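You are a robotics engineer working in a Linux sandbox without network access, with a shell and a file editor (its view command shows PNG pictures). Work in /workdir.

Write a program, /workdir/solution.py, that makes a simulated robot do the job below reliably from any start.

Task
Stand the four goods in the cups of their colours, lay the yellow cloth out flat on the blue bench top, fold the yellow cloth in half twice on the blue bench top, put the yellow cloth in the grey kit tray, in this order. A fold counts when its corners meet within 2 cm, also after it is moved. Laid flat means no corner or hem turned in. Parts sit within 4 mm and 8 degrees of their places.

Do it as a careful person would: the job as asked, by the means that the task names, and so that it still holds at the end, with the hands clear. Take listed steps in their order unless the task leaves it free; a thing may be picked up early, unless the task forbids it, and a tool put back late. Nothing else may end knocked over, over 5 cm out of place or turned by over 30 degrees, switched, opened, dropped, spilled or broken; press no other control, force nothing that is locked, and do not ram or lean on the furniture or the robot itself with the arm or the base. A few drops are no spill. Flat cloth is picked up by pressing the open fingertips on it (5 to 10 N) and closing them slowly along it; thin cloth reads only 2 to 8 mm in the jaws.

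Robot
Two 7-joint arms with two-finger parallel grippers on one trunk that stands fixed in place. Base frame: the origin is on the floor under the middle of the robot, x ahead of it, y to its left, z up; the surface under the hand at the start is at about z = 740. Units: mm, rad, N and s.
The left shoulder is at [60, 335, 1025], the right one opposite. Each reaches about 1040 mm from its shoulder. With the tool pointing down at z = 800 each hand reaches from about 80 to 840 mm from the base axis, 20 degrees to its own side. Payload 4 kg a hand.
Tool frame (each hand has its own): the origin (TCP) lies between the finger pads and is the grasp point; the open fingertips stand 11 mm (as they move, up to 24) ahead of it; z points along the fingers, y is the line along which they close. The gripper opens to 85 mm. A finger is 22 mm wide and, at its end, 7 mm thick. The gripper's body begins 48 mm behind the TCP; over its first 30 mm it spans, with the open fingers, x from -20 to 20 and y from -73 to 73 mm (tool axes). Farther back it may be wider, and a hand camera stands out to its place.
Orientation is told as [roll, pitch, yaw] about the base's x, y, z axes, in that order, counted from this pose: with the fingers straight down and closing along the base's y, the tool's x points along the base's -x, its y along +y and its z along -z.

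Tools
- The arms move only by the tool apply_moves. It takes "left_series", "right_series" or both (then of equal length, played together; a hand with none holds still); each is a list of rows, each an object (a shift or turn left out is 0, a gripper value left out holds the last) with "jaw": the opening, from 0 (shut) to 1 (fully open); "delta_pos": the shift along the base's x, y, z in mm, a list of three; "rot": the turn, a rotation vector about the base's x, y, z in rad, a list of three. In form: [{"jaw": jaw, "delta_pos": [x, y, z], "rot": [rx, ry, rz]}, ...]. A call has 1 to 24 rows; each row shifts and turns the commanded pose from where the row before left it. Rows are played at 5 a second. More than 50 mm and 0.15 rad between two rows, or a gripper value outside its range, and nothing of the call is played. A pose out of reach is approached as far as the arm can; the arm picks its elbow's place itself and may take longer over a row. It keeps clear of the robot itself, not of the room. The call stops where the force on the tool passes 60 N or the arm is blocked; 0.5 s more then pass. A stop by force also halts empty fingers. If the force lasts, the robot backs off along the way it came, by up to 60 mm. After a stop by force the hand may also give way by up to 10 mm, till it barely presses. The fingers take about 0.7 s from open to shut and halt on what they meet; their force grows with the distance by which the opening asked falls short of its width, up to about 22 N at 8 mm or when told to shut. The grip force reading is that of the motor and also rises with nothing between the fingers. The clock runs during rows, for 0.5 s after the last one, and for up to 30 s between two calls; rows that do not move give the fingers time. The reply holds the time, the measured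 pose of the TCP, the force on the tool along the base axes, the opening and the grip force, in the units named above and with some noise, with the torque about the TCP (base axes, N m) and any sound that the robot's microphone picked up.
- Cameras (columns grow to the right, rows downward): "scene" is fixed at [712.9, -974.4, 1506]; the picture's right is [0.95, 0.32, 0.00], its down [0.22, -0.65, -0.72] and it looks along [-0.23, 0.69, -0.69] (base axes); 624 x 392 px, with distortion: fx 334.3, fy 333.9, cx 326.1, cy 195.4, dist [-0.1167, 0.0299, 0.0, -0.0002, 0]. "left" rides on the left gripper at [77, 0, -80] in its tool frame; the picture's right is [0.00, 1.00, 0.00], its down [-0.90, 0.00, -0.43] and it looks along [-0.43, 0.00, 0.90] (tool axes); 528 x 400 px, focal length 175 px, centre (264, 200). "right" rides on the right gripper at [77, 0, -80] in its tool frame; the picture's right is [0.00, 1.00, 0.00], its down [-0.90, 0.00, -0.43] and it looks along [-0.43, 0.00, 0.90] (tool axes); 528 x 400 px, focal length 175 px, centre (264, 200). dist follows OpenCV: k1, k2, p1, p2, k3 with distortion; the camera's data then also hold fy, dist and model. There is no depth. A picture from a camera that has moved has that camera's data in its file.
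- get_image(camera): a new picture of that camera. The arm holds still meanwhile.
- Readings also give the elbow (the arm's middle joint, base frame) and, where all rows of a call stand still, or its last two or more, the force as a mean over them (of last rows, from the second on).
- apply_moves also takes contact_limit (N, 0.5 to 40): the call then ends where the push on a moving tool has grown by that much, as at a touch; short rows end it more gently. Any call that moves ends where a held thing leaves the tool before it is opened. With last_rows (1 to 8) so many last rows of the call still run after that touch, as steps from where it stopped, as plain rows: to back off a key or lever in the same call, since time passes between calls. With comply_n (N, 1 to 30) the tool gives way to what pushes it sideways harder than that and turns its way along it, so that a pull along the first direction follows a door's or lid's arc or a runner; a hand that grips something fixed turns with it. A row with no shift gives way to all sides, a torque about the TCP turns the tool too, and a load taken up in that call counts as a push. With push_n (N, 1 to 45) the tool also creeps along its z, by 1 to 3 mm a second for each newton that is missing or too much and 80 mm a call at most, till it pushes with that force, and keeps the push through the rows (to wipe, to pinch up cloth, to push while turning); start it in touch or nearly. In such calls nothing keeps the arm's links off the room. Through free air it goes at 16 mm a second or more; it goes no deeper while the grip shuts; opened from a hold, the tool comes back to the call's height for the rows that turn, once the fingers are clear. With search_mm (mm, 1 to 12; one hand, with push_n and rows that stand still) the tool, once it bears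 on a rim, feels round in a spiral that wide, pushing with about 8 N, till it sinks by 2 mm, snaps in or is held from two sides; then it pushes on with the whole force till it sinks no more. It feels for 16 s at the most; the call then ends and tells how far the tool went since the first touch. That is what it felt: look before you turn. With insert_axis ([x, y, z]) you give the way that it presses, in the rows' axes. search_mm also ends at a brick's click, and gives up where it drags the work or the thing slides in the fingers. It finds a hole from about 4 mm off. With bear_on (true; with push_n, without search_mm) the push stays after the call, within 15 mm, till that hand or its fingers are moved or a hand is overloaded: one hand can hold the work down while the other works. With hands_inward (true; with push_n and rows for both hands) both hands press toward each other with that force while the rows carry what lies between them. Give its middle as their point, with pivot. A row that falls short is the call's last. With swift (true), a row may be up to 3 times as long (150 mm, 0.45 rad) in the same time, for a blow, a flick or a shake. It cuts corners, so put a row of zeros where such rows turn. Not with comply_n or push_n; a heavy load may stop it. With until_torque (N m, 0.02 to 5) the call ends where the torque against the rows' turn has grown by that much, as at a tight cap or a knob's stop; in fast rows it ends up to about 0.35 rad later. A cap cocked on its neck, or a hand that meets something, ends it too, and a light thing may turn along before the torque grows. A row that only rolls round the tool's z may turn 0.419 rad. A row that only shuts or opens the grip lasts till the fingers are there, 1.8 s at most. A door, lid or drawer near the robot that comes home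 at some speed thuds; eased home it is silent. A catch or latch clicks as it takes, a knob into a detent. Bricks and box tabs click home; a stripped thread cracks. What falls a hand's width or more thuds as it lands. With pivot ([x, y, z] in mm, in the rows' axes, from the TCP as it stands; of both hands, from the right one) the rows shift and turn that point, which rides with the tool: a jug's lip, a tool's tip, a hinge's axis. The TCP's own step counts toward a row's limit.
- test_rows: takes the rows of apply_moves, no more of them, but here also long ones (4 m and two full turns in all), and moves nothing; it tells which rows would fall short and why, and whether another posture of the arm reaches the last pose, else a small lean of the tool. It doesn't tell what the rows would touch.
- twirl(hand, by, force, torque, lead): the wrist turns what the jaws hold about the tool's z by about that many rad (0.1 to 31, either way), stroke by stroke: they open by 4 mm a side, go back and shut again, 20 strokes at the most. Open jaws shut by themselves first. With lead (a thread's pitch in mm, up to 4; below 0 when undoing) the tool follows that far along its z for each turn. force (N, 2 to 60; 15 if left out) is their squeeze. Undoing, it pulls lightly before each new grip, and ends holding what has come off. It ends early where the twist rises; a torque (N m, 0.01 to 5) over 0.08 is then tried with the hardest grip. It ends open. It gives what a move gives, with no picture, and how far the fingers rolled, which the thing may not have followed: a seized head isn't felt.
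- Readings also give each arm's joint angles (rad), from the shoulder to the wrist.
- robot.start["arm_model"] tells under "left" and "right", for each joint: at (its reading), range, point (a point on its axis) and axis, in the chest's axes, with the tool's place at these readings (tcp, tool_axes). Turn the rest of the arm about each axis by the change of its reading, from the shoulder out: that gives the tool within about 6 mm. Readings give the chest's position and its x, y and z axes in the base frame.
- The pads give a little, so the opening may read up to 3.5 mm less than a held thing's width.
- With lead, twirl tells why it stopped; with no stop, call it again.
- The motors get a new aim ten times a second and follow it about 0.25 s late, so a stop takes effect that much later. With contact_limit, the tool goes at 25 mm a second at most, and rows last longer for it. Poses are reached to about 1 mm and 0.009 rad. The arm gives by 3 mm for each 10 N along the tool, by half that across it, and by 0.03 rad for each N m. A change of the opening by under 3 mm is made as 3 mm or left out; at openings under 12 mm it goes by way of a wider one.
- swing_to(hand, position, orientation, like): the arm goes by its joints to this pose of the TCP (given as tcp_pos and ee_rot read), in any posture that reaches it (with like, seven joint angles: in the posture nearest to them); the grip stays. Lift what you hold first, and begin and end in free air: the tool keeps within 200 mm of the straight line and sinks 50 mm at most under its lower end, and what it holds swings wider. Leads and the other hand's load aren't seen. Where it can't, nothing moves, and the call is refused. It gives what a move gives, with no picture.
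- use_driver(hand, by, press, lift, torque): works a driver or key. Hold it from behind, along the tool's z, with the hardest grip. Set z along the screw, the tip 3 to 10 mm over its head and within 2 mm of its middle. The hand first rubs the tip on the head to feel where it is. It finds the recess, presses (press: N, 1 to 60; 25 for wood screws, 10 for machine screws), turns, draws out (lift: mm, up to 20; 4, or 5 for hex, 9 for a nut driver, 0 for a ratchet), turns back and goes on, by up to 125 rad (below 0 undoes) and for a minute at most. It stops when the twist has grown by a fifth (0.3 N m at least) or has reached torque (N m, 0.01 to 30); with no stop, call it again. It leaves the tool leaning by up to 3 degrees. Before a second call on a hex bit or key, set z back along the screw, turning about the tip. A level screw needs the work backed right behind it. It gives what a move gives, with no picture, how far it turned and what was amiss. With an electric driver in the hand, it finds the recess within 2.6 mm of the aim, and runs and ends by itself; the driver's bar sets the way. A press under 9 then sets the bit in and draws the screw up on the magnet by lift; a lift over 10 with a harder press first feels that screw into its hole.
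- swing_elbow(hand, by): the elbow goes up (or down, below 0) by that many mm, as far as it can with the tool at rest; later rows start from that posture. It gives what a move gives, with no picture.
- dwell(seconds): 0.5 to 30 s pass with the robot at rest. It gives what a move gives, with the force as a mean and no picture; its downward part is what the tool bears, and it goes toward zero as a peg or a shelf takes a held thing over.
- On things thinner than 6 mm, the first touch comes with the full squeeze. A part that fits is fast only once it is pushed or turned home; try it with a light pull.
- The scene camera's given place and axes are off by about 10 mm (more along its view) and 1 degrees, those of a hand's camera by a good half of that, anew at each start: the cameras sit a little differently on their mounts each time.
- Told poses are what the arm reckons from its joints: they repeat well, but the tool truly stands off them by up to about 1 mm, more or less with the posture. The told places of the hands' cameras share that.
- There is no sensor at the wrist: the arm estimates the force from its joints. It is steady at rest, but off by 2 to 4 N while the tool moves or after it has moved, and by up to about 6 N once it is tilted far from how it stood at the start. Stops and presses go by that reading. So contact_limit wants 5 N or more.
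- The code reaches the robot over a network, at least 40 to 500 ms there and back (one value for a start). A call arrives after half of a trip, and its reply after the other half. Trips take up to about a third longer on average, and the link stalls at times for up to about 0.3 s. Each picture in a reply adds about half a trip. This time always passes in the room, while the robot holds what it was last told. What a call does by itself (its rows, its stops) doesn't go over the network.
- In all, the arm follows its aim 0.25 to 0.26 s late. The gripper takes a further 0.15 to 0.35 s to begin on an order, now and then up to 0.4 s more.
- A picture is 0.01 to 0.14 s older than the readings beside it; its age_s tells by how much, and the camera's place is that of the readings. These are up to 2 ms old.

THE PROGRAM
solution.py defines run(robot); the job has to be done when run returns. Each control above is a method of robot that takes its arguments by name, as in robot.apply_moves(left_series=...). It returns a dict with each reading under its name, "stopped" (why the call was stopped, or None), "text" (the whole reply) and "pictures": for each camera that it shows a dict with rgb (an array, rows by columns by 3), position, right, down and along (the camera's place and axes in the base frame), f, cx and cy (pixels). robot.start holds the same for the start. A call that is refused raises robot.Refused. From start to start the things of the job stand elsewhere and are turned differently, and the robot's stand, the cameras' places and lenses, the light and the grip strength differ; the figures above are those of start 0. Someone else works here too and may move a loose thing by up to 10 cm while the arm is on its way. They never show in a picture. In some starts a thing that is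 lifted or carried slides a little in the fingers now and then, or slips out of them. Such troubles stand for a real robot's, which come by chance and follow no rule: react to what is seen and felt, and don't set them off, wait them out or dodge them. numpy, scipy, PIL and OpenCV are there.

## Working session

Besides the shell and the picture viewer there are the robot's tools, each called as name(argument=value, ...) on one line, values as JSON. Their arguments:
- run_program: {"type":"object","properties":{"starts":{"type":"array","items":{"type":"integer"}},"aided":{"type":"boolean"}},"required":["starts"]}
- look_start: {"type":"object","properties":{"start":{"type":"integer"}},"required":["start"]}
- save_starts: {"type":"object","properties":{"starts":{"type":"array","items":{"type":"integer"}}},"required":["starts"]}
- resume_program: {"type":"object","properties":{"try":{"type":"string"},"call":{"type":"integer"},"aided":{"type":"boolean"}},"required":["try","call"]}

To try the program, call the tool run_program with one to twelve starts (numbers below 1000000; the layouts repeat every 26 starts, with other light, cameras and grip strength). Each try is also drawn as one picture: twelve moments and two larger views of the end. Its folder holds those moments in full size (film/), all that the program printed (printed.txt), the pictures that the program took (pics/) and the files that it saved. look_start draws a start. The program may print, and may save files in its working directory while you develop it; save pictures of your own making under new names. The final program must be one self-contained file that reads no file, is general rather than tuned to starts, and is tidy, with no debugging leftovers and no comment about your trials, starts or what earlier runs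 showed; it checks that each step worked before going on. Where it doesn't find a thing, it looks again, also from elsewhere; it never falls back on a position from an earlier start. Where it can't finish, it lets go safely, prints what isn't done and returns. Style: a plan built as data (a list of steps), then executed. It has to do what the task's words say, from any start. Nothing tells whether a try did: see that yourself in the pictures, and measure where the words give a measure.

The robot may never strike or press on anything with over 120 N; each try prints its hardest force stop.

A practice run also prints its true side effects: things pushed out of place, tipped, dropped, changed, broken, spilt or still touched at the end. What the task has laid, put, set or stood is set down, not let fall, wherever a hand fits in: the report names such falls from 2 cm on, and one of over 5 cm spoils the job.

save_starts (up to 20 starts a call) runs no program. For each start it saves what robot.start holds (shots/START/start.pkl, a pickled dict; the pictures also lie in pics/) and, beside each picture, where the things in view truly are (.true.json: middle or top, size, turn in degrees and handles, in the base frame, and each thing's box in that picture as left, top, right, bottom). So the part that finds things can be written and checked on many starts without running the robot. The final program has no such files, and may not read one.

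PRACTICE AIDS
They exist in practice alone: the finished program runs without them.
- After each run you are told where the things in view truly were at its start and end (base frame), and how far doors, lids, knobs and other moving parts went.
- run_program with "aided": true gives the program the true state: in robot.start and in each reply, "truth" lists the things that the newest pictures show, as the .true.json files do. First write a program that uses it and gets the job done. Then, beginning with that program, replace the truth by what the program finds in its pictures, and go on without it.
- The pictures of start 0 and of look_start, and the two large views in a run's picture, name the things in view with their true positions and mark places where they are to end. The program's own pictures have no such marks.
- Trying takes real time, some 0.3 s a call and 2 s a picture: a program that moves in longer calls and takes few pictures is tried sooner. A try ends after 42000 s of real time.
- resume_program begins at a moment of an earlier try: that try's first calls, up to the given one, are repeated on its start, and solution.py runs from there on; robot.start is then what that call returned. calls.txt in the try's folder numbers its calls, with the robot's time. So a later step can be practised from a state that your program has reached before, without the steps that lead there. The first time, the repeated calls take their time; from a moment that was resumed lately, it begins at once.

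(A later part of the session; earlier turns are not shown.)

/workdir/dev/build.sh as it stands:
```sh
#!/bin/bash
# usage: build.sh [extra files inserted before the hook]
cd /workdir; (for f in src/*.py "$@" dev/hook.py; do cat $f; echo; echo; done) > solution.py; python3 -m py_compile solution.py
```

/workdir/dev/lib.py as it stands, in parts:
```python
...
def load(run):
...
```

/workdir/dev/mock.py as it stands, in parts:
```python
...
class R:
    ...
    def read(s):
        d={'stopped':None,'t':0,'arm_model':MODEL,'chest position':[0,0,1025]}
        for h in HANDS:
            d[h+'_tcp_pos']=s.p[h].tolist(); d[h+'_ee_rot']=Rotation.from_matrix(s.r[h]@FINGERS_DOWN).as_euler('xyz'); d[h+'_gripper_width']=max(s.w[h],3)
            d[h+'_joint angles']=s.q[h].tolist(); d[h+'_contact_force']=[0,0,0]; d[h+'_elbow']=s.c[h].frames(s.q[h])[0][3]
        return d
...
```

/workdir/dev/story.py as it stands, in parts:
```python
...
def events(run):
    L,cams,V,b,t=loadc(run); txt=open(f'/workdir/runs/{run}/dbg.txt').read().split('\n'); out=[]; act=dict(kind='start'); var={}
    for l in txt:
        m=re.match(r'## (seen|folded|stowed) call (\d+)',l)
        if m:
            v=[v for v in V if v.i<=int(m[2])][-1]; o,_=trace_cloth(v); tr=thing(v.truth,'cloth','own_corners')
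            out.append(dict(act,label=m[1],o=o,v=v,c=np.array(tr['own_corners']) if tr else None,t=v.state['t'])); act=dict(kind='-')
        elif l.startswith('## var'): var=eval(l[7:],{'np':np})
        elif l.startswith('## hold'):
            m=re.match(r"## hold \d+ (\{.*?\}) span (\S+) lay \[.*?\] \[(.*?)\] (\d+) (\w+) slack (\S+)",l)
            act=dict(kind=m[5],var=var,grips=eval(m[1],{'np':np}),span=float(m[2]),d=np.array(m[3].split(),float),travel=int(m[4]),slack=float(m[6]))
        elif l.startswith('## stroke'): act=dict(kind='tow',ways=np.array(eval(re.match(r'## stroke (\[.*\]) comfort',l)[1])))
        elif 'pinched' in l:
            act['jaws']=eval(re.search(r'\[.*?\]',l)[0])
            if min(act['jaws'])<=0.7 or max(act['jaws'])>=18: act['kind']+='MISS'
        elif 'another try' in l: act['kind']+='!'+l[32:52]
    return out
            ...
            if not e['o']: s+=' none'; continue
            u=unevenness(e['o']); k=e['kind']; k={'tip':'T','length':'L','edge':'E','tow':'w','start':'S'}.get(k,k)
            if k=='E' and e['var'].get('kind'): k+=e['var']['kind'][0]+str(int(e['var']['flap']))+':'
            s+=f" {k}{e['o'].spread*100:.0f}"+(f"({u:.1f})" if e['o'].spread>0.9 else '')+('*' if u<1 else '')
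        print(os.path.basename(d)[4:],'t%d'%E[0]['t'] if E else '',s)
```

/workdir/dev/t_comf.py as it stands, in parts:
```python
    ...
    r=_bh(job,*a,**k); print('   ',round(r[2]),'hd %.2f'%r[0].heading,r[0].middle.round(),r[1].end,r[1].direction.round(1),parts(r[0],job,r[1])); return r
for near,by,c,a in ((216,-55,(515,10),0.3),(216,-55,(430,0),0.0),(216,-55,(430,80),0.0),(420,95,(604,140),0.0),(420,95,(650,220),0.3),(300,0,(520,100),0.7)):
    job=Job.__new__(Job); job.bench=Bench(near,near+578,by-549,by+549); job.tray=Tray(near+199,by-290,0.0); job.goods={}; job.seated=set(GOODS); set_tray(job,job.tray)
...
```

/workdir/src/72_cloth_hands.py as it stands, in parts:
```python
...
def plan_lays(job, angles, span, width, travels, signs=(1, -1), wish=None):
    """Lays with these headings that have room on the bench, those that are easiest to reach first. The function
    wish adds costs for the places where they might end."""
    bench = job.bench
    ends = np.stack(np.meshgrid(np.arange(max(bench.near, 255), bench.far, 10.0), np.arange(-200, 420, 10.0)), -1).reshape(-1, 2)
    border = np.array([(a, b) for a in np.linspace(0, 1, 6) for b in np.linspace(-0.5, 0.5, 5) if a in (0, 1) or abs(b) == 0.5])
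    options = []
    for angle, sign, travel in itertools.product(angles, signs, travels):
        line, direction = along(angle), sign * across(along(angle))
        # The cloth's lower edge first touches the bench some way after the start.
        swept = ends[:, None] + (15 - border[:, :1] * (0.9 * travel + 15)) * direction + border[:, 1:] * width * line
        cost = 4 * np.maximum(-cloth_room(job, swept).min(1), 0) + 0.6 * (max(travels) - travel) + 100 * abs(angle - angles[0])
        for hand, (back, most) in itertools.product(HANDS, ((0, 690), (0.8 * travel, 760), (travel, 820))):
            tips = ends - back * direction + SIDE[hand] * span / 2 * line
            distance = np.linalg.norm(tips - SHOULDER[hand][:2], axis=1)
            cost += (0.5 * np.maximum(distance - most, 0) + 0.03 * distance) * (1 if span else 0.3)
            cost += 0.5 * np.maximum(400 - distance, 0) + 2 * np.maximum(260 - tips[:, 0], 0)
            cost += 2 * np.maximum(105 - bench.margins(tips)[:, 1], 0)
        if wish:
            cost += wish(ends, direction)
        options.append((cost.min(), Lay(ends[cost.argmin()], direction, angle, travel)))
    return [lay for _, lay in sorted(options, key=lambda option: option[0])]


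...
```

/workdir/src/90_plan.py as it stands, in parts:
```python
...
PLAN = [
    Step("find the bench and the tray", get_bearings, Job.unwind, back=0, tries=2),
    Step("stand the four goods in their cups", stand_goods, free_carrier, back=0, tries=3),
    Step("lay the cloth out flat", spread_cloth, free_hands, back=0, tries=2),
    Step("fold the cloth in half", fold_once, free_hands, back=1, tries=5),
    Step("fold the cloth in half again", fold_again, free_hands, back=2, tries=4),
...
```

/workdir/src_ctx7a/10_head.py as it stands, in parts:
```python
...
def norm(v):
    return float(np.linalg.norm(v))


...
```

```bash
cd /workdir && sed -i 's/^for near,by,c,a in/import lib; lib.best_hold=best_hold\nfor near,by,c,a in/' dev/t_comf.py && python dev/t_comf.py
```

```text
216 -55 (515, 10) 0.3
   edge
    -10 hd 0.30 [ 557. -126.] [665.  60.] [1.  0.3] {'ease0l': 12, 'ease3r': -11, 'rollr': -11}
    -6 hd 0.30 [473. 146.] [295. -40.] [-1.  -0.3] {'ease3r': 7, 'rollr': -8}
    -2 hd 1.87 [379. -32.] [345.  50.] [-1.  0.] {'ease0r': -3, 'ease3l': 11, 'rollr': -3}
    -17 hd 1.87 [651.  52.] [655.  50.] [1.  0.3] {'ease0r': -19, 'ease3r': -13, 'rollr': -19}
   turn
    -7 hd 0.30 [ 557. -126.] [295. -40.] [-1.  -0.3] {'ease0l': 12, 'ease3r': 7, 'rollr': -8}
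    -9 hd 0.30 [473. 146.] [665.  60.] [1.  0.3] {'ease3r': -11, 'rollr': -11}
    -2 hd 1.87 [379. -32.] [685.  30.] [ 1. -0.] {'ease0r': -3, 'rollr': -3}
    -17 hd 1.87 [651.  52.] [335. -40.] [-1.  -0.3] {'ease0r': -19, 'rollr': -19}
216 -55 (430, 0) 0.0
   edge
    -10 hd 0.00 [ 430. -142.] [665.  60.] [1.  0.3] {'ease3r': -11, 'rollr': -11}
    -6 hd 0.00 [430. 143.] [295. -40.] [-1.  -0.3] {'ease3r': 7, 'rollr': -8}
    12 hd 1.57 [288.   0.] [345.  50.] [-1.  0.] {'ease3l': 11}
    23 hd 1.57 [572.   0.] [685.  40.] [ 1. -0.] {}
   turn
    -7 hd 0.00 [ 430. -142.] [295. -40.] [-1.  -0.3] {'ease3r': 7, 'rollr': -8}
    -9 hd 0.00 [430. 143.] [665.  60.] [1.  0.3] {'ease3r': -11, 'rollr': -11}
    16 hd 1.57 [288.   0.] [685.  40.] [ 1. -0.] {}
    12 hd 1.57 [572.   0.] [345.  50.] [-1.  0.] {'ease3l': 11}
216 -55 (430, 80) 0.0
   edge
    -10 hd 0.00 [430. -62.] [665.  60.] [1.  0.3] {'ease3r': -11, 'rollr': -11}
    -6 hd 0.00 [430. 223.] [295. -40.] [-1.  -0.3] {'ease3r': 7, 'rollr': -8}
    10 hd 1.57 [288.  80.] [345.  50.] [-1.  0.] {'ease0l': 8, 'ease3l': 11}
    13 hd 1.57 [572.  80.] [685.  40.] [ 1. -0.] {'ease0l': 11, 'rolll': 11}
   turn
    -6 hd 0.00 [430. -62.] [295. -40.] [-1.  -0.3] {'ease3r': 7, 'rollr': -8}
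    -9 hd 0.00 [430. 223.] [665.  60.] [1.  0.3] {'ease3r': -11, 'rollr': -11}
    10 hd 1.57 [288.  80.] [685.  40.] [ 1. -0.] {'ease0l': 8}
    12 hd 1.57 [572.  80.] [345.  50.] [-1.  0.] {'ease0l': 11, 'ease3l': 11, 'rolll': 11}
420 95 (604, 140) 0.0
   edge
    -55 hd 0.00 [604.  -2.] [780. 200.] [1.  0.3] {'ease0l': 11, 'gap4': -57}
    -41 hd 0.00 [604. 283.] [500. 110.] [-1.  -0.3] {'gap0': -12, 'gap4': -42, 'gap5': -9}
    39 hd 1.57 [462. 140.] [460. 140.] [-1.  0.] {}
    11 hd 1.57 [746. 140.] [750. 140.] [ 1. -0.] {'ease0r': 9}
   turn
    -55 hd 0.00 [604.  -2.] [500. 110.] [-1.  -0.3] {'ease0l': 11, 'gap4': -57}
    -41 hd 0.00 [604. 283.] [780. 200.] [1.  0.3] {'gap0': -12, 'gap4': -42, 'gap5': -9}
    19 hd 1.57 [462. 140.] [750. 140.] [ 1. -0.] {}
    11 hd 1.57 [746. 140.] [460. 140.] [-1.  0.] {'ease0r': 9}
420 95 (650, 220) 0.3
   edge
    -20 hd 0.30 [692.  84.] [780. 200.] [1.  0.3] {'ease0l': 11, 'gap4': -22}
    11 hd 0.30 [608. 356.] [460. 140.] [-1.  0.] {'ease0r': 9}
    44 hd 1.87 [514. 178.] [460. 140.] [-1.  0.] {}
    -7 hd 1.87 [786. 262.] [780. 200.] [1.  0.3] {'ease0r': -9}
   turn
    -20 hd 0.30 [692.  84.] [500. 110.] [-1.  -0.3] {'ease0l': 11, 'gap4': -22}
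    11 hd 0.30 [608. 356.] [750. 140.] [ 1. -0.] {'ease0r': 9}
    19 hd 1.87 [514. 178.] [750. 140.] [ 1. -0.] {}
    -7 hd 1.87 [786. 262.] [500. 220.] [-1.   0.3] {'ease0r': -9}
300 0 (520, 100) 0.7
   edge
    23 hd 0.70 [612.  -9.] [700.  40.] [ 1. -0.] {}
    4 hd 0.70 [428. 209.] [370.  40.] [-1.  0.] {'clr2': 1}
    15 hd 2.27 [411.   8.] [370.  40.] [-1.  0.] {}
    21 hd 2.27 [629. 192.] [700.  40.] [ 1. -0.] {}
   turn
    3 hd 0.70 [612.  -9.] [370.  40.] [-1.  0.] {'clr2': 1}
    27 hd 0.70 [428. 209.] [700.  40.] [ 1. -0.] {}
    16 hd 2.27 [411.   8.] [700.  40.] [ 1. -0.] {}
    16 hd 2.27 [629. 192.] [370.  40.] [-1.  0.] {}
```

```bash
cd /workdir && sed -i 's/cost += 2 \* np.maximum(105 - bench.margins(tips)\[:, 1\], 0)/cost += 4 * np.maximum(138 - bench.margins(tips)[:, 1], 0)/' src/72_cloth_hands.py && python dev/t_comf.py | head -30 | cut -c1-120; python -c "
import pickle; M=pickle.load(open('dev/ik.pkl','rb'))[0]; print(M['left']['range'],M['right']['range'])"
```

```text
216 -55 (515, 10) 0.3
   edge
    14 hd 0.30 [ 557. -126.] [655.   0.] [ 1. -0.] {'ease0l': 12}
    11 hd 0.30 [473. 146.] [315.  70.] [-1.  0.] {'ease3l': 9}
    8 hd 1.87 [379. -32.] [315.  80.] [-1.  0.] {'ease3l': 6}
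    -17 hd 1.87 [651.  52.] [625.  60.] [1.  0.3] {'ease0r': -19, 'ease3r': -6, 'rollr': -19}
   turn
    8 hd 0.30 [ 557. -126.] [315.  80.] [-1.  0.] {'ease0l': 12, 'ease3l': 6}
    41 hd 0.30 [473. 146.] [655.   0.] [ 1. -0.] {}
    24 hd 1.87 [379. -32.] [655.   0.] [ 1. -0.] {}
    -17 hd 1.87 [651.  52.] [295. -40.] [-1.  -0.3] {'ease0r': -19, 'ease3r': 7, 'rollr': -19}
216 -55 (430, 0) 0.0
   edge
    14 hd 0.00 [ 430. -142.] [655.   0.] [ 1. -0.] {}
    14 hd 3.14 [430. 143.] [655.   0.] [ 1. -0.] {}
    8 hd 1.57 [288.   0.] [315.  80.] [-1.  0.] {'ease3l': 6}
    41 hd 1.57 [572.   0.] [655.   0.] [ 1. -0.] {}
   turn
    41 hd 3.14 [ 430. -142.] [655.   0.] [ 1. -0.] {}
    41 hd 0.00 [430. 143.] [655.   0.] [ 1. -0.] {}
    16 hd 1.57 [288.   0.] [655.   0.] [ 1. -0.] {}
    8 hd 1.57 [572.   0.] [315.  80.] [-1.  0.] {'ease3l': 6}
216 -55 (430, 80) 0.0
   edge
    20 hd 0.00 [430. -62.] [655.   0.] [ 1. -0.] {}
    10 hd 0.00 [430. 223.] [315.  70.] [-1.  0.] {'ease3l': 9}
    8 hd 1.57 [288.  80.] [315.  80.] [-1.  0.] {'ease0l': 8, 'ease3l': 6}
    41 hd 1.57 [572.  80.] [655.   0.] [ 1. -0.] {}
   turn
    41 hd 3.14 [430. -62.] [655.   0.] [ 1. -0.] {}
[[-3.05433, 3.05433], [-2.19911, 2.19911], [-3.05433, 3.05433], [0.03491, 2.53073], [-3.05433, 3.05433], [-2.04204, 2.04204], [-3.05433, 3.05433]] [[-3.05433, 3.05433], [-2.19911, 2.19911], [-3.05433, 3.05433], [0.03491, 2.53073], [-3.05433, 3.05433], [-2.04204, 2.04204], [-3.05433, 3.05433]]
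```

```bash
cd /workdir && python - <<'E'
p='dev/story.py'; s=open(p).read()
s=s.replace("""        elif l.startswith('## stroke'): act=dict(kind='tow',ways=np.array(eval(re.match(r'## stroke (\\[.*\\]) comfort',l)[1])))""","""        elif l.startswith('## stroke'): w=np.array(eval(re.match(r'## stroke (\\[.*\\]) comfort',l)[1])); act=dict(kind='tow' if len(w)==2 else 'b',ways=w)""")
s=s.replace("        elif 'another try' in l: act['kind']+='!'+l[32:52]","        elif 'another try' in l: act['kind']+='!'+l.split(': ',1)[1][:22].replace(' ','_')\n        elif l.startswith('## Could not') or l.startswith('## goods failed'): act['kind']+='!!'+l.split(':',1)[-1][1:26].replace(' ','_')")
s=s.replace("{'tip':'T',","{'turn':'U','tip':'T',")
s=s.replace("""            s+=f" {k}{e""","""            if e['label']!='seen' and e['c'] is not None:
                D=np.sort([norm(a-b) for a,b in itertools.combinations(e['c'],2)]); s+=f" {e['label'][0].upper()}{k if '!' in k else ''}["+('%.0f,%.0f'%tuple(D[:2]) if e['o'].spread>0.4 else '%.0f'%D[-1])+']'; continue
            if u<1 and e['c'] is not None: k+='<%.0f>'%min(norm(e['c'][0]-e['c'][2]),norm(e['c'][1]-e['c'][3]))
            s+=f" {k}{e""")
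s=s.replace("'t%d'%E[0]['t'] if E else '',s)","'t%d-%d'%(E[0]['t'],E[-1]['t']) if E else '',s)")
open(p,'w').write(s)
E
dev/build.sh exp/dbg.py && python dev/mock.py 2>&1 | grep -c "FAILED\|Error"
```

```text
0
```

run_program(starts=[52,53,54,55,56,57,58,59,60,61,62,63], aided=true)

```text
start 52: the program ran to its end; ended at 501 s after 194 calls; force stops 0; side effects: none; picture: runs/026_start52/film.png
truly, at the start (base frame, mm): teal spray bottle middle [541.0, -56.0, 794.0], turned -56.0 degrees; orange keyboard brush middle [745.0, -133.0, 779.0], turned 116.0 degrees; red air blower middle [387.0, -106.0, 796.0], turned -158.0 degrees; purple swab tube middle [469.0, -104.0, 786.0], turned 141.0 degrees; yellow cloth middle [554.0, 109.0, 761.0], its own corners [[528.0, 75.0, 741.0], [626.0, 55.0, 741.0], [534.0, 49.0, 741.0], [510.0, 249.0, 741.0]], 24% lying open; blue bench top top [555.0, -55.0, 740.0], turned -90.0 degrees; grey kit tray top [429.0, -345.0, 744.0], turned -90.0 degrees; grey kit tray middle [465.0, -345.0, 755.0], turned -90.0 degrees
truly, at the end (base frame, mm): teal spray bottle middle [571.0, -267.0, 798.0], turned -78.0 degrees; orange keyboard brush middle [571.0, -316.0, 783.0], turned 149.0 degrees; red air blower middle [571.0, -371.0, 800.0], turned 2.0 degrees; purple swab tube middle [571.0, -427.0, 790.0], turned 147.0 degrees; yellow cloth middle [424.0, -338.0, 750.0], its own corners [[359.0, -256.0, 761.0], [341.0, -267.0, 752.0], [364.0, -255.0, 745.0], [348.0, -274.0, 757.0]], 25% lying open; blue bench top top [555.0, -55.0, 740.0], turned -90.0 degrees; grey kit tray top [429.0, -345.0, 744.0], turned -90.0 degrees; grey kit tray middle [465.0, -345.0, 755.0], turned -90.0 degrees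; red scrap tray middle [535.0, -820.0, 754.0], turned -90.0 degrees

start 53: the program ran to its end; ended at 902 s after 356 calls; force stops 0; side effects: none; picture: runs/026_start53/film.png
truly, at the start (base frame, mm): teal spray bottle middle [861.0, -117.0, 794.0], turned 150.0 degrees; orange keyboard brush middle [639.0, -76.0, 779.0], turned 112.0 degrees; red air blower middle [539.0, -30.0, 796.0], turned -55.0 degrees; purple swab tube middle [643.0, -129.0, 786.0], turned 140.0 degrees; yellow cloth middle [659.0, 121.0, 765.0], its own corners [[613.0, 96.0, 741.0], [697.0, 53.0, 741.0], [611.0, 76.0, 775.0], [702.0, 255.0, 743.0]], 23% lying open; blue bench top top [705.0, -5.0, 740.0], turned -90.0 degrees; grey kit tray top [579.0, -295.0, 744.0], turned -90.0 degrees; grey kit tray middle [615.0, -295.0, 755.0], turned -90.0 degrees
truly, at the end (base frame, mm): teal spray bottle middle [721.0, -217.0, 798.0], turned 20.0 degrees; orange keyboard brush middle [722.0, -266.0, 783.0], turned 106.0 degrees; red air blower middle [722.0, -320.0, 800.0], turned -75.0 degrees; purple swab tube middle [721.0, -376.0, 790.0], turned 116.0 degrees; yellow cloth middle [645.0, 40.0, 743.0], its own corners [[483.0, 187.0, 741.0], [742.0, 192.0, 748.0], [727.0, -93.0, 743.0], [531.0, -111.0, 741.0]], 81% lying open; blue bench top top [705.0, -5.0, 740.0], turned -90.0 degrees; grey kit tray top [579.0, -295.0, 744.0], turned -90.0 degrees; grey kit tray middle [615.0, -295.0, 755.0], turned -90.0 degrees; red scrap tray middle [685.0, -770.0, 754.0], turned -90.0 degrees
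CRASH

start 54: the program ran to its end; ended at 486 s after 196 calls; force stops 0; side effects: none; picture: runs/026_start54/film.png
truly, at the start (base frame, mm): teal spray bottle middle [706.0, -3.0, 794.0], turned -160.0 degrees; orange keyboard brush middle [465.0, -101.0, 779.0], turned 68.0 degrees; red air blower middle [715.0, -242.0, 796.0], turned 25.0 degrees; purple swab tube middle [556.0, -35.0, 786.0], turned 19.0 degrees; yellow cloth middle [611.0, 158.0, 766.0], its own corners [[584.0, 125.0, 741.0], [682.0, 102.0, 741.0], [579.0, 91.0, 774.0], [604.0, 272.0, 742.0]], 19% lying open; blue bench top top [605.0, -5.0, 740.0], turned -90.0 degrees; grey kit tray top [479.0, -295.0, 744.0], turned -90.0 degrees; grey kit tray middle [515.0, -295.0, 755.0], turned -90.0 degrees
truly, at the end (base frame, mm): teal spray bottle middle [621.0, -215.0, 798.0], turned 29.0 degrees; orange keyboard brush middle [622.0, -267.0, 783.0], turned 51.0 degrees; red air blower middle [622.0, -319.0, 800.0], turned -138.0 degrees; purple swab tube middle [620.0, -377.0, 790.0], turned -16.0 degrees; yellow cloth middle [485.0, -287.0, 749.0], its own corners [[572.0, -232.0, 748.0], [553.0, -204.0, 747.0], [571.0, -224.0, 748.0], [570.0, -221.0, 745.0]], 26% lying open; blue bench top top [605.0, -5.0, 740.0], turned -90.0 degrees; grey kit tray top [479.0, -295.0, 744.0], turned -90.0 degrees; grey kit tray middle [515.0, -295.0, 755.0], turned -90.0 degrees; red scrap tray middle [585.0, -770.0, 754.0], turned -90.0 degrees

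start 55: the program ran to its end; ended at 438 s after 208 calls; force stops 0; side effects: none; picture: runs/026_start55/film.png
truly, at the start (base frame, mm): teal spray bottle middle [714.0, -79.0, 794.0], turned 163.0 degrees; orange keyboard brush middle [592.0, -41.0, 779.0], turned 65.0 degrees; red air blower middle [823.0, -162.0, 796.0], turned 114.0 degrees; purple swab tube middle [428.0, -155.0, 786.0], turned -10.0 degrees; yellow cloth middle [603.0, 101.0, 760.0], its own corners [[558.0, 76.0, 741.0], [634.0, 20.0, 741.0], [564.0, 50.0, 765.0], [645.0, 255.0, 742.0]], 24% lying open; blue bench top top [655.0, -55.0, 740.0], turned -90.0 degrees; grey kit tray top [529.0, -345.0, 744.0], turned -90.0 degrees; grey kit tray middle [565.0, -345.0, 755.0], turned -90.0 degrees
truly, at the end (base frame, mm): teal spray bottle middle [670.0, -267.0, 798.0], turned -12.0 degrees; orange keyboard brush middle [671.0, -317.0, 783.0], turned 24.0 degrees; red air blower middle [672.0, -369.0, 800.0], turned -49.0 degrees; purple swab tube middle [671.0, -426.0, 790.0], turned -45.0 degrees; yellow cloth middle [525.0, -338.0, 749.0], its own corners [[595.0, -259.0, 751.0], [587.0, -258.0, 749.0], [596.0, -262.0, 745.0], [596.0, -260.0, 752.0]], 25% lying open; blue bench top top [655.0, -55.0, 740.0], turned -90.0 degrees; grey kit tray top [529.0, -345.0, 744.0], turned -90.0 degrees; grey kit tray middle [565.0, -345.0, 755.0], turned -90.0 degrees

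start 56: the program ran to its end; ended at 891 s after 424 calls; force stops 0; side effects: none; picture: runs/026_start56/film.png
truly, at the start (base frame, mm): teal spray bottle middle [599.0, -152.0, 794.0], turned 38.0 degrees; orange keyboard brush middle [658.0, -190.0, 779.0], turned -27.0 degrees; red air blower middle [806.0, -264.0, 796.0], turned 120.0 degrees; purple swab tube middle [409.0, -172.0, 786.0], turned -106.0 degrees; yellow cloth middle [564.0, 165.0, 763.0], its own corners [[519.0, 130.0, 741.0], [600.0, 76.0, 741.0], [526.0, 100.0, 776.0], [579.0, 299.0, 742.0]], 22% lying open; blue bench top top [655.0, -55.0, 740.0], turned -90.0 degrees; grey kit tray top [529.0, -345.0, 744.0], turned -90.0 degrees; grey kit tray middle [565.0, -345.0, 755.0], turned -90.0 degrees
truly, at the end (base frame, mm): teal spray bottle middle [671.0, -266.0, 798.0], turned 28.0 degrees; orange keyboard brush middle [671.0, -316.0, 783.0], turned -38.0 degrees; red air blower middle [672.0, -370.0, 800.0], turned -24.0 degrees; purple swab tube middle [671.0, -427.0, 790.0], turned -139.0 degrees; yellow cloth middle [531.0, -334.0, 749.0], its own corners [[613.0, -276.0, 755.0], [614.0, -264.0, 749.0], [622.0, -282.0, 757.0], [595.0, -260.0, 756.0]], 25% lying open; blue bench top top [655.0, -55.0, 740.0], turned -90.0 degrees; grey kit tray top [529.0, -345.0, 744.0], turned -90.0 degrees; grey kit tray middle [565.0, -345.0, 755.0], turned -90.0 degrees

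start 57: the program ran to its end; ended at 443 s after 188 calls; force stops 0; side effects: none; picture: runs/026_start57/film.png
truly, at the start (base frame, mm): teal spray bottle middle [696.0, -45.0, 794.0], turned -1.0 degrees; orange keyboard brush middle [619.0, -188.0, 779.0], turned 175.0 degrees; red air blower middle [736.0, -174.0, 796.0], turned -34.0 degrees; purple swab tube middle [586.0, -87.0, 786.0], turned 108.0 degrees; yellow cloth middle [653.0, 75.0, 765.0], its own corners [[601.0, 59.0, 741.0], [674.0, 0.0, 741.0], [605.0, -6.0, 758.0], [733.0, 206.0, 743.0]], 20% lying open; blue bench top top [705.0, -55.0, 740.0], turned -90.0 degrees; grey kit tray top [579.0, -345.0, 744.0], turned -90.0 degrees; grey kit tray middle [615.0, -345.0, 755.0], turned -90.0 degrees
truly, at the end (base frame, mm): teal spray bottle middle [720.0, -266.0, 798.0], turned 14.0 degrees; orange keyboard brush middle [721.0, -317.0, 783.0], turned 162.0 degrees; red air blower middle [722.0, -368.0, 800.0], turned -28.0 degrees; purple swab tube middle [722.0, -427.0, 790.0], turned 73.0 degrees; yellow cloth middle [576.0, -339.0, 749.0], its own corners [[647.0, -262.0, 745.0], [639.0, -261.0, 747.0], [637.0, -257.0, 753.0], [656.0, -272.0, 746.0]], 26% lying open; blue bench top top [705.0, -55.0, 740.0], turned -90.0 degrees; grey kit tray top [579.0, -345.0, 744.0], turned -90.0 degrees; grey kit tray middle [615.0, -345.0, 755.0], turned -90.0 degrees

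start 58: the program ran to its end; ended at 907 s after 348 calls; force stops 0; side effects: ck cloth is still touched; picture: runs/026_start58/film.png
truly, at the start (base frame, mm): teal spray bottle middle [492.0, -139.0, 794.0], turned -84.0 degrees; orange keyboard brush middle [713.0, -96.0, 779.0], turned 71.0 degrees; red air blower middle [514.0, -10.0, 796.0], turned 30.0 degrees; purple swab tube middle [562.0, -79.0, 786.0], turned -69.0 degrees; yellow cloth middle [478.0, 134.0, 766.0], its own corners [[439.0, 101.0, 741.0], [524.0, 48.0, 743.0], [441.0, 47.0, 766.0], [475.0, 258.0, 741.0]], 19% lying open; blue bench top top [555.0, -5.0, 740.0], turned -90.0 degrees; grey kit tray top [429.0, -295.0, 744.0], turned -90.0 degrees; grey kit tray middle [465.0, -295.0, 755.0], turned -90.0 degrees
truly, at the end (base frame, mm): teal spray bottle middle [571.0, -217.0, 798.0], turned -94.0 degrees; orange keyboard brush middle [571.0, -266.0, 783.0], turned 59.0 degrees; red air blower middle [572.0, -321.0, 800.0], turned 3.0 degrees; purple swab tube middle [571.0, -377.0, 790.0], turned -178.0 degrees; yellow cloth middle [454.0, -39.0, 745.0], its own corners [[373.0, 168.0, 757.0], [370.0, -112.0, 746.0], [612.0, -150.0, 752.0], [349.0, -93.0, 742.0]], 48% lying open; blue bench top top [555.0, -5.0, 740.0], turned -90.0 degrees; grey kit tray top [429.0, -295.0, 744.0], turned -90.0 degrees; grey kit tray middle [465.0, -295.0, 755.0], turned -90.0 degrees; red scrap tray middle [535.0, -770.0, 754.0], turned -90.0 degrees
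CRASH

start 59: the program ran to its end; ended at 901 s after 329 calls; force stops 0; side effects: ck cloth is still touched; picture: runs/026_start59/film.png
truly, at the start (base frame, mm): teal spray bottle middle [861.0, -47.0, 794.0], turned 50.0 degrees; orange keyboard brush middle [562.0, 117.0, 779.0], turned 131.0 degrees; red air blower middle [713.0, 16.0, 796.0], turned 170.0 degrees; purple swab tube middle [619.0, 79.0, 786.0], turned -39.0 degrees; yellow cloth middle [659.0, 336.0, 764.0], its own corners [[606.0, 317.0, 741.0], [676.0, 259.0, 741.0], [599.0, 291.0, 755.0], [711.0, 452.0, 741.0]], 19% lying open; blue bench top top [705.0, 95.0, 740.0], turned -90.0 degrees; grey kit tray top [579.0, -195.0, 744.0], turned -90.0 degrees; grey kit tray middle [615.0, -195.0, 755.0], turned -90.0 degrees
truly, at the end (base frame, mm): teal spray bottle middle [721.0, -116.0, 798.0], turned 95.0 degrees; orange keyboard brush middle [722.0, -166.0, 783.0], turned 103.0 degrees; red air blower middle [722.0, -218.0, 800.0], turned -174.0 degrees; purple swab tube middle [722.0, -276.0, 790.0], turned -82.0 degrees; yellow cloth middle [595.0, 132.0, 744.0], its own corners [[452.0, 250.0, 752.0], [459.0, 11.0, 757.0], [741.0, -33.0, 744.0], [739.0, 268.0, 750.0]], 88% lying open; blue bench top top [705.0, 95.0, 740.0], turned -90.0 degrees; grey kit tray top [579.0, -195.0, 744.0], turned -90.0 degrees; grey kit tray middle [615.0, -195.0, 755.0], turned -90.0 degrees
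CRASH

start 60: the program ran to its end; ended at 629 s after 288 calls; force stops 0; side effects: none; picture: runs/026_start60/film.png
truly, at the start (base frame, mm): teal spray bottle middle [716.0, -56.0, 794.0], turned 64.0 degrees; orange keyboard brush middle [436.0, -91.0, 779.0], turned 45.0 degrees; red air blower middle [586.0, -94.0, 796.0], turned 13.0 degrees; purple swab tube middle [507.0, -74.0, 786.0], turned -93.0 degrees; yellow cloth middle [658.0, 193.0, 761.0], its own corners [[617.0, 186.0, 741.0], [704.0, 122.0, 741.0], [680.0, 87.0, 785.0], [694.0, 327.0, 742.0]], 22% lying open; blue bench top top [655.0, -5.0, 740.0], turned -90.0 degrees; grey kit tray top [529.0, -295.0, 744.0], turned -90.0 degrees; grey kit tray middle [565.0, -295.0, 755.0], turned -90.0 degrees
truly, at the end (base frame, mm): teal spray bottle middle [670.0, -217.0, 798.0], turned -108.0 degrees; orange keyboard brush middle [672.0, -266.0, 783.0], turned -4.0 degrees; red air blower middle [671.0, -320.0, 800.0], turned -8.0 degrees; purple swab tube middle [672.0, -377.0, 790.0], turned -132.0 degrees; yellow cloth middle [530.0, -278.0, 749.0], its own corners [[624.0, -233.0, 745.0], [598.0, -205.0, 753.0], [604.0, -203.0, 751.0], [607.0, -203.0, 745.0]], 27% lying open; blue bench top top [655.0, -5.0, 740.0], turned -90.0 degrees; grey kit tray top [529.0, -295.0, 744.0], turned -90.0 degrees; grey kit tray middle [565.0, -295.0, 755.0], turned -90.0 degrees; red scrap tray middle [635.0, -770.0, 754.0], turned -90.0 degrees

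start 61: the program ran to its end; ended at 741 s after 316 calls; force stops 0; side effects: none; picture: runs/026_start61/film.png
truly, at the start (base frame, mm): teal spray bottle middle [551.0, -169.0, 794.0], turned -104.0 degrees; orange keyboard brush middle [537.0, -71.0, 779.0], turned 157.0 degrees; red air blower middle [753.0, -196.0, 796.0], turned 167.0 degrees; purple swab tube middle [441.0, -121.0, 786.0], turned 91.0 degrees; yellow cloth middle [497.0, 89.0, 765.0], its own corners [[461.0, 82.0, 741.0], [534.0, 7.0, 741.0], [455.0, 29.0, 787.0], [540.0, 208.0, 750.0]], 19% lying open; blue bench top top [555.0, -55.0, 740.0], turned -90.0 degrees; grey kit tray top [429.0, -345.0, 744.0], turned -90.0 degrees; grey kit tray middle [465.0, -345.0, 755.0], turned -90.0 degrees
truly, at the end (base frame, mm): teal spray bottle middle [571.0, -266.0, 798.0], turned -116.0 degrees; orange keyboard brush middle [571.0, -317.0, 783.0], turned 130.0 degrees; red air blower middle [571.0, -370.0, 800.0], turned 25.0 degrees; purple swab tube middle [570.0, -426.0, 790.0], turned 51.0 degrees; yellow cloth middle [429.0, -327.0, 749.0], its own corners [[366.0, -244.0, 753.0], [362.0, -250.0, 753.0], [346.0, -266.0, 754.0], [364.0, -244.0, 756.0]], 26% lying open; blue bench top top [555.0, -55.0, 740.0], turned -90.0 degrees; grey kit tray top [429.0, -345.0, 744.0], turned -90.0 degrees; grey kit tray middle [465.0, -345.0, 755.0], turned -90.0 degrees; red scrap tray middle [535.0, -820.0, 754.0], turned -90.0 degrees

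start 62: the program ran to its end; ended at 633 s after 272 calls; force stops 0; side effects: none; picture: runs/026_start62/film.png
truly, at the start (base frame, mm): teal spray bottle middle [559.0, -45.0, 794.0], turned -119.0 degrees; orange keyboard brush middle [581.0, -260.0, 779.0], turned -64.0 degrees; red air blower middle [701.0, -128.0, 796.0], turned -79.0 degrees; purple swab tube middle [526.0, -177.0, 786.0], turned 121.0 degrees; yellow cloth middle [436.0, 216.0, 761.0], its own corners [[386.0, 187.0, 741.0], [467.0, 135.0, 741.0], [378.0, 168.0, 741.0], [481.0, 339.0, 741.0]], 22% lying open; blue bench top top [505.0, -5.0, 740.0], turned -90.0 degrees; grey kit tray top [362.0, -72.0, 744.0], turned -174.0 degrees; grey kit tray middle [366.0, -108.0, 755.0], turned -174.0 degrees
truly, at the end (base frame, mm): teal spray bottle middle [457.0, -206.0, 798.0], turned -86.0 degrees; orange keyboard brush middle [406.0, -212.0, 783.0], turned -52.0 degrees; red air blower middle [353.0, -216.0, 800.0], turned -167.0 degrees; purple swab tube middle [296.0, -223.0, 790.0], turned 116.0 degrees; yellow cloth middle [363.0, -62.0, 749.0], its own corners [[425.0, 27.0, 753.0], [421.0, 21.0, 753.0], [431.0, 16.0, 745.0], [436.0, 9.0, 753.0]], 27% lying open; blue bench top top [505.0, -5.0, 740.0], turned -90.0 degrees; grey kit tray top [362.0, -73.0, 744.0], turned -174.0 degrees; red scrap tray middle [485.0, -770.0, 754.0], turned -90.0 degrees; grey kit tray middle [366.0, -109.0, 755.0], turned -174.0 degrees

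start 63: the program ran to its end; ended at 761 s after 347 calls; force stops 0; side effects: none; picture: runs/026_start63/film.png
truly, at the start (base frame, mm): teal spray bottle middle [747.0, -89.0, 794.0], turned -22.0 degrees; orange keyboard brush middle [711.0, 30.0, 779.0], turned -175.0 degrees; red air blower middle [868.0, -184.0, 796.0], turned -43.0 degrees; purple swab tube middle [563.0, 39.0, 786.0], turned -96.0 degrees; yellow cloth middle [686.0, 147.0, 763.0], its own corners [[636.0, 131.0, 741.0], [686.0, 51.0, 741.0], [615.0, 101.0, 763.0], [767.0, 224.0, 741.0]], 18% lying open; blue bench top top [705.0, -5.0, 740.0], turned -90.0 degrees; grey kit tray top [579.0, -295.0, 744.0], turned -90.0 degrees; grey kit tray middle [615.0, -295.0, 755.0], turned -90.0 degrees
truly, at the end (base frame, mm): teal spray bottle middle [721.0, -217.0, 798.0], turned 180.0 degrees; orange keyboard brush middle [722.0, -265.0, 783.0], turned -153.0 degrees; red air blower middle [846.0, -95.0, 759.0], turned 2.0 degrees; purple swab tube middle [721.0, -376.0, 790.0], turned -136.0 degrees; yellow cloth middle [579.0, -287.0, 750.0], its own corners [[651.0, -211.0, 745.0], [662.0, -233.0, 749.0], [649.0, -197.0, 746.0], [642.0, -212.0, 750.0]], 26% lying open; blue bench top top [705.0, -5.0, 740.0], turned -90.0 degrees; grey kit tray top [579.0, -295.0, 744.0], turned -90.0 degrees; grey kit tray middle [615.0, -295.0, 755.0], turned -90.0 degrees; red scrap tray middle [685.0, -770.0, 754.0], turned -90.0 degrees
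```

```bash
cd /workdir; python dev/story.py 026
```

```text
start52 t174-489  S24 tipMISS23 T54 lengthMISS54 L56 E94(3.8) b98(3.5) w<442>100(0.5)* F[19,28] F[25] S[28]
start53 t176-886  S24 T36 L46 edgeMISS44 E52 L46 E94(2.6) b95(3.1) w99(2.0) U84 b85 E94(2.6) b94(2.6) w97(2.2) b97(3.1) E93(2.7) b93(2.5) U84 b84 E96(2.0) b98(2.5) U81 E94(2.8) b96(2.8) U75 E93(3.7) b98(2.3) w99(1.7) b99(2.1) U80 b81
start54 t155-475  S20 T35 L39 edgeMISS38 T29 L56 E94(2.6) w<439>99(0.9)* F[6,19] F[31] S[34]
start55 t183-431  start!stopped_in_row_5_(righ24 T53 L57 E91(3.1) b91(3.0) b91(3.0) w<441>100(0.8)* F[5,16] F[19] S[11]
start56 t285-884  start!stopped_in_row_11_(rig22 T34 L46 E71 E87 b88 w87 w96(2.5) U81 b82 E35 T34 L46 E78 E89 b92(3.9) b93(3.7) U78 E93(2.0) b98(1.8) w99(1.1) b<425>99(0.7)* F[7,18] F[36] S[35]
start57 t167-432  S20 T40 L49 E97(1.4) b97(1.0) w<440>99(0.9)* F[6,20] F[29] S[25]
start58 t268-892  start!stopped_in_row_8_(righ!stopped_in_row_19_(rig19 T33 L53 edgeMISS54 E57 E84 w87 w94(3.3) b92(3.9) b93(4.2) w90(5.0) w91(5.0) T35 lengthMISS34 L31 T25 T44 L33 E38 L27 T38 T44 L41 E48
start59 t154-881  S20 T42 L38 E65 E37 T31 L40 edgeMISS38 E68 T35 T33 L33 E25 L31 E53 T46 T38 L57 E90(3.0) b93(2.7) w96(2.3) U80 b81 E93(2.7) b94(2.0) U73
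start60 t161-622  start!stopped_in_row_5_(righ22 T27 T57 E71 edge!the_cloth_slipped_out_34 T33 L35 E59 E91(3.5) b91(3.5) b96(2.4) U79 edgeMISS82 b83 E94(2.7) w99(1.2) b<428>99(1.0)* F[12,16] F[36] S[39]
start61 t140-732  S20 T51 L44 E47 L45 E40 T35 L31 edgeMISS31 E51 L49 E81 b89 w89 w89 w97(1.8) U81 b84 E95(2.5) w98(1.2) b99(1.1) w<432>99(0.9)* F[6,7] F[25] S[30]
start62 t133-624  S22 T32 L61 E92(2.6) b94(2.2) b93(3.0) E95(3.2) b95(3.3) w99(1.3) turnMISS98(1.3) b98(1.3) U85 b85 E96(2.3) b99(1.1) w99(1.1) b<438>99(0.7)* F[8,12] F[32] S[21]
start63 t232-579  start!stopped_in_row_16_(rig!!air_blower19 T34 L52 E69 E92(3.5) b96(3.5) U80 E93(3.5) b94(3.4) b<439>99(0.9)* F[6,10] F[26] S[38]
```

```bash
cd /workdir && wc -l src/*.py && ls dev exp runs | head -120
```

```text
    65 src/10_head.py
   220 src/20_arms.py
   124 src/30_views.py
   186 src/40_scene.py
   168 src/45_goods_seen.py
   195 src/50_job.py
   103 src/60_goods.py
   158 src/62_goods_plan.py
   194 src/64_goods_move.py
    98 src/70_cloth_seen.py
   226 src/72_cloth_hands.py
   127 src/73_smooth.py
   161 src/74_spread.py
   121 src/76_fold.py
    43 src/90_plan.py
  2189 total
dev:
base0.py
build.sh
cal0.py
cal1.py
col0.py
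cstat.py
e_pic.pkl
e_tcp.pkl
fix005.pkl
hook.py
ik.pkl
ik2.py
ikdata.py
ikfit.py
lib.py
lim.py
mkstate.py
mock.py
mont.py
prof0.py
seq.py
show.py
side.py
story.py
sum.sh
summ.py
t_cal.py
t_comf.py
t_flat.py
t_hover.py
t_loc.py
t_match.py
t_out.py
t_plan.py
t_policy.py
t_prof.py
t_sag.py
t_seat.py
t_slide.py
t_stroke.py
tile.py
tops.py
worst.py
zoom.py

exp:
base.py
dbg.py
e1.py
m1.py
m2.py
m3.py
m4.py
m5.py
m6.py
r0.py
r1.py
r2.py
r3.py
state.py
v1.py
v2.py
v3.py

runs:
003_start0
004_start0
004_start15
004_start2
004_start6
005_start0
005_start1
005_start16
005_start18
005_start24
005_start25
005_start3
005_start6
006_start0
006_start1
006_start10
006_start2
006_start3
006_start6
007_start0
007_start1
007_start10
007_start2
007_start3
007_start4
007_start5
007_start6
008_start0
008_start1
008_start10
008_start2
008_start3
008_start7
008_start8
008_start9
009_start11
009_start12
009_start13
009_start14
009_start2
009_start3
009_start7
009_start8
010_start0
010_start1
010_start10
010_start15
010_start2
010_start3
010_start4
010_start7
011_start15
012_start15
013_start15
```

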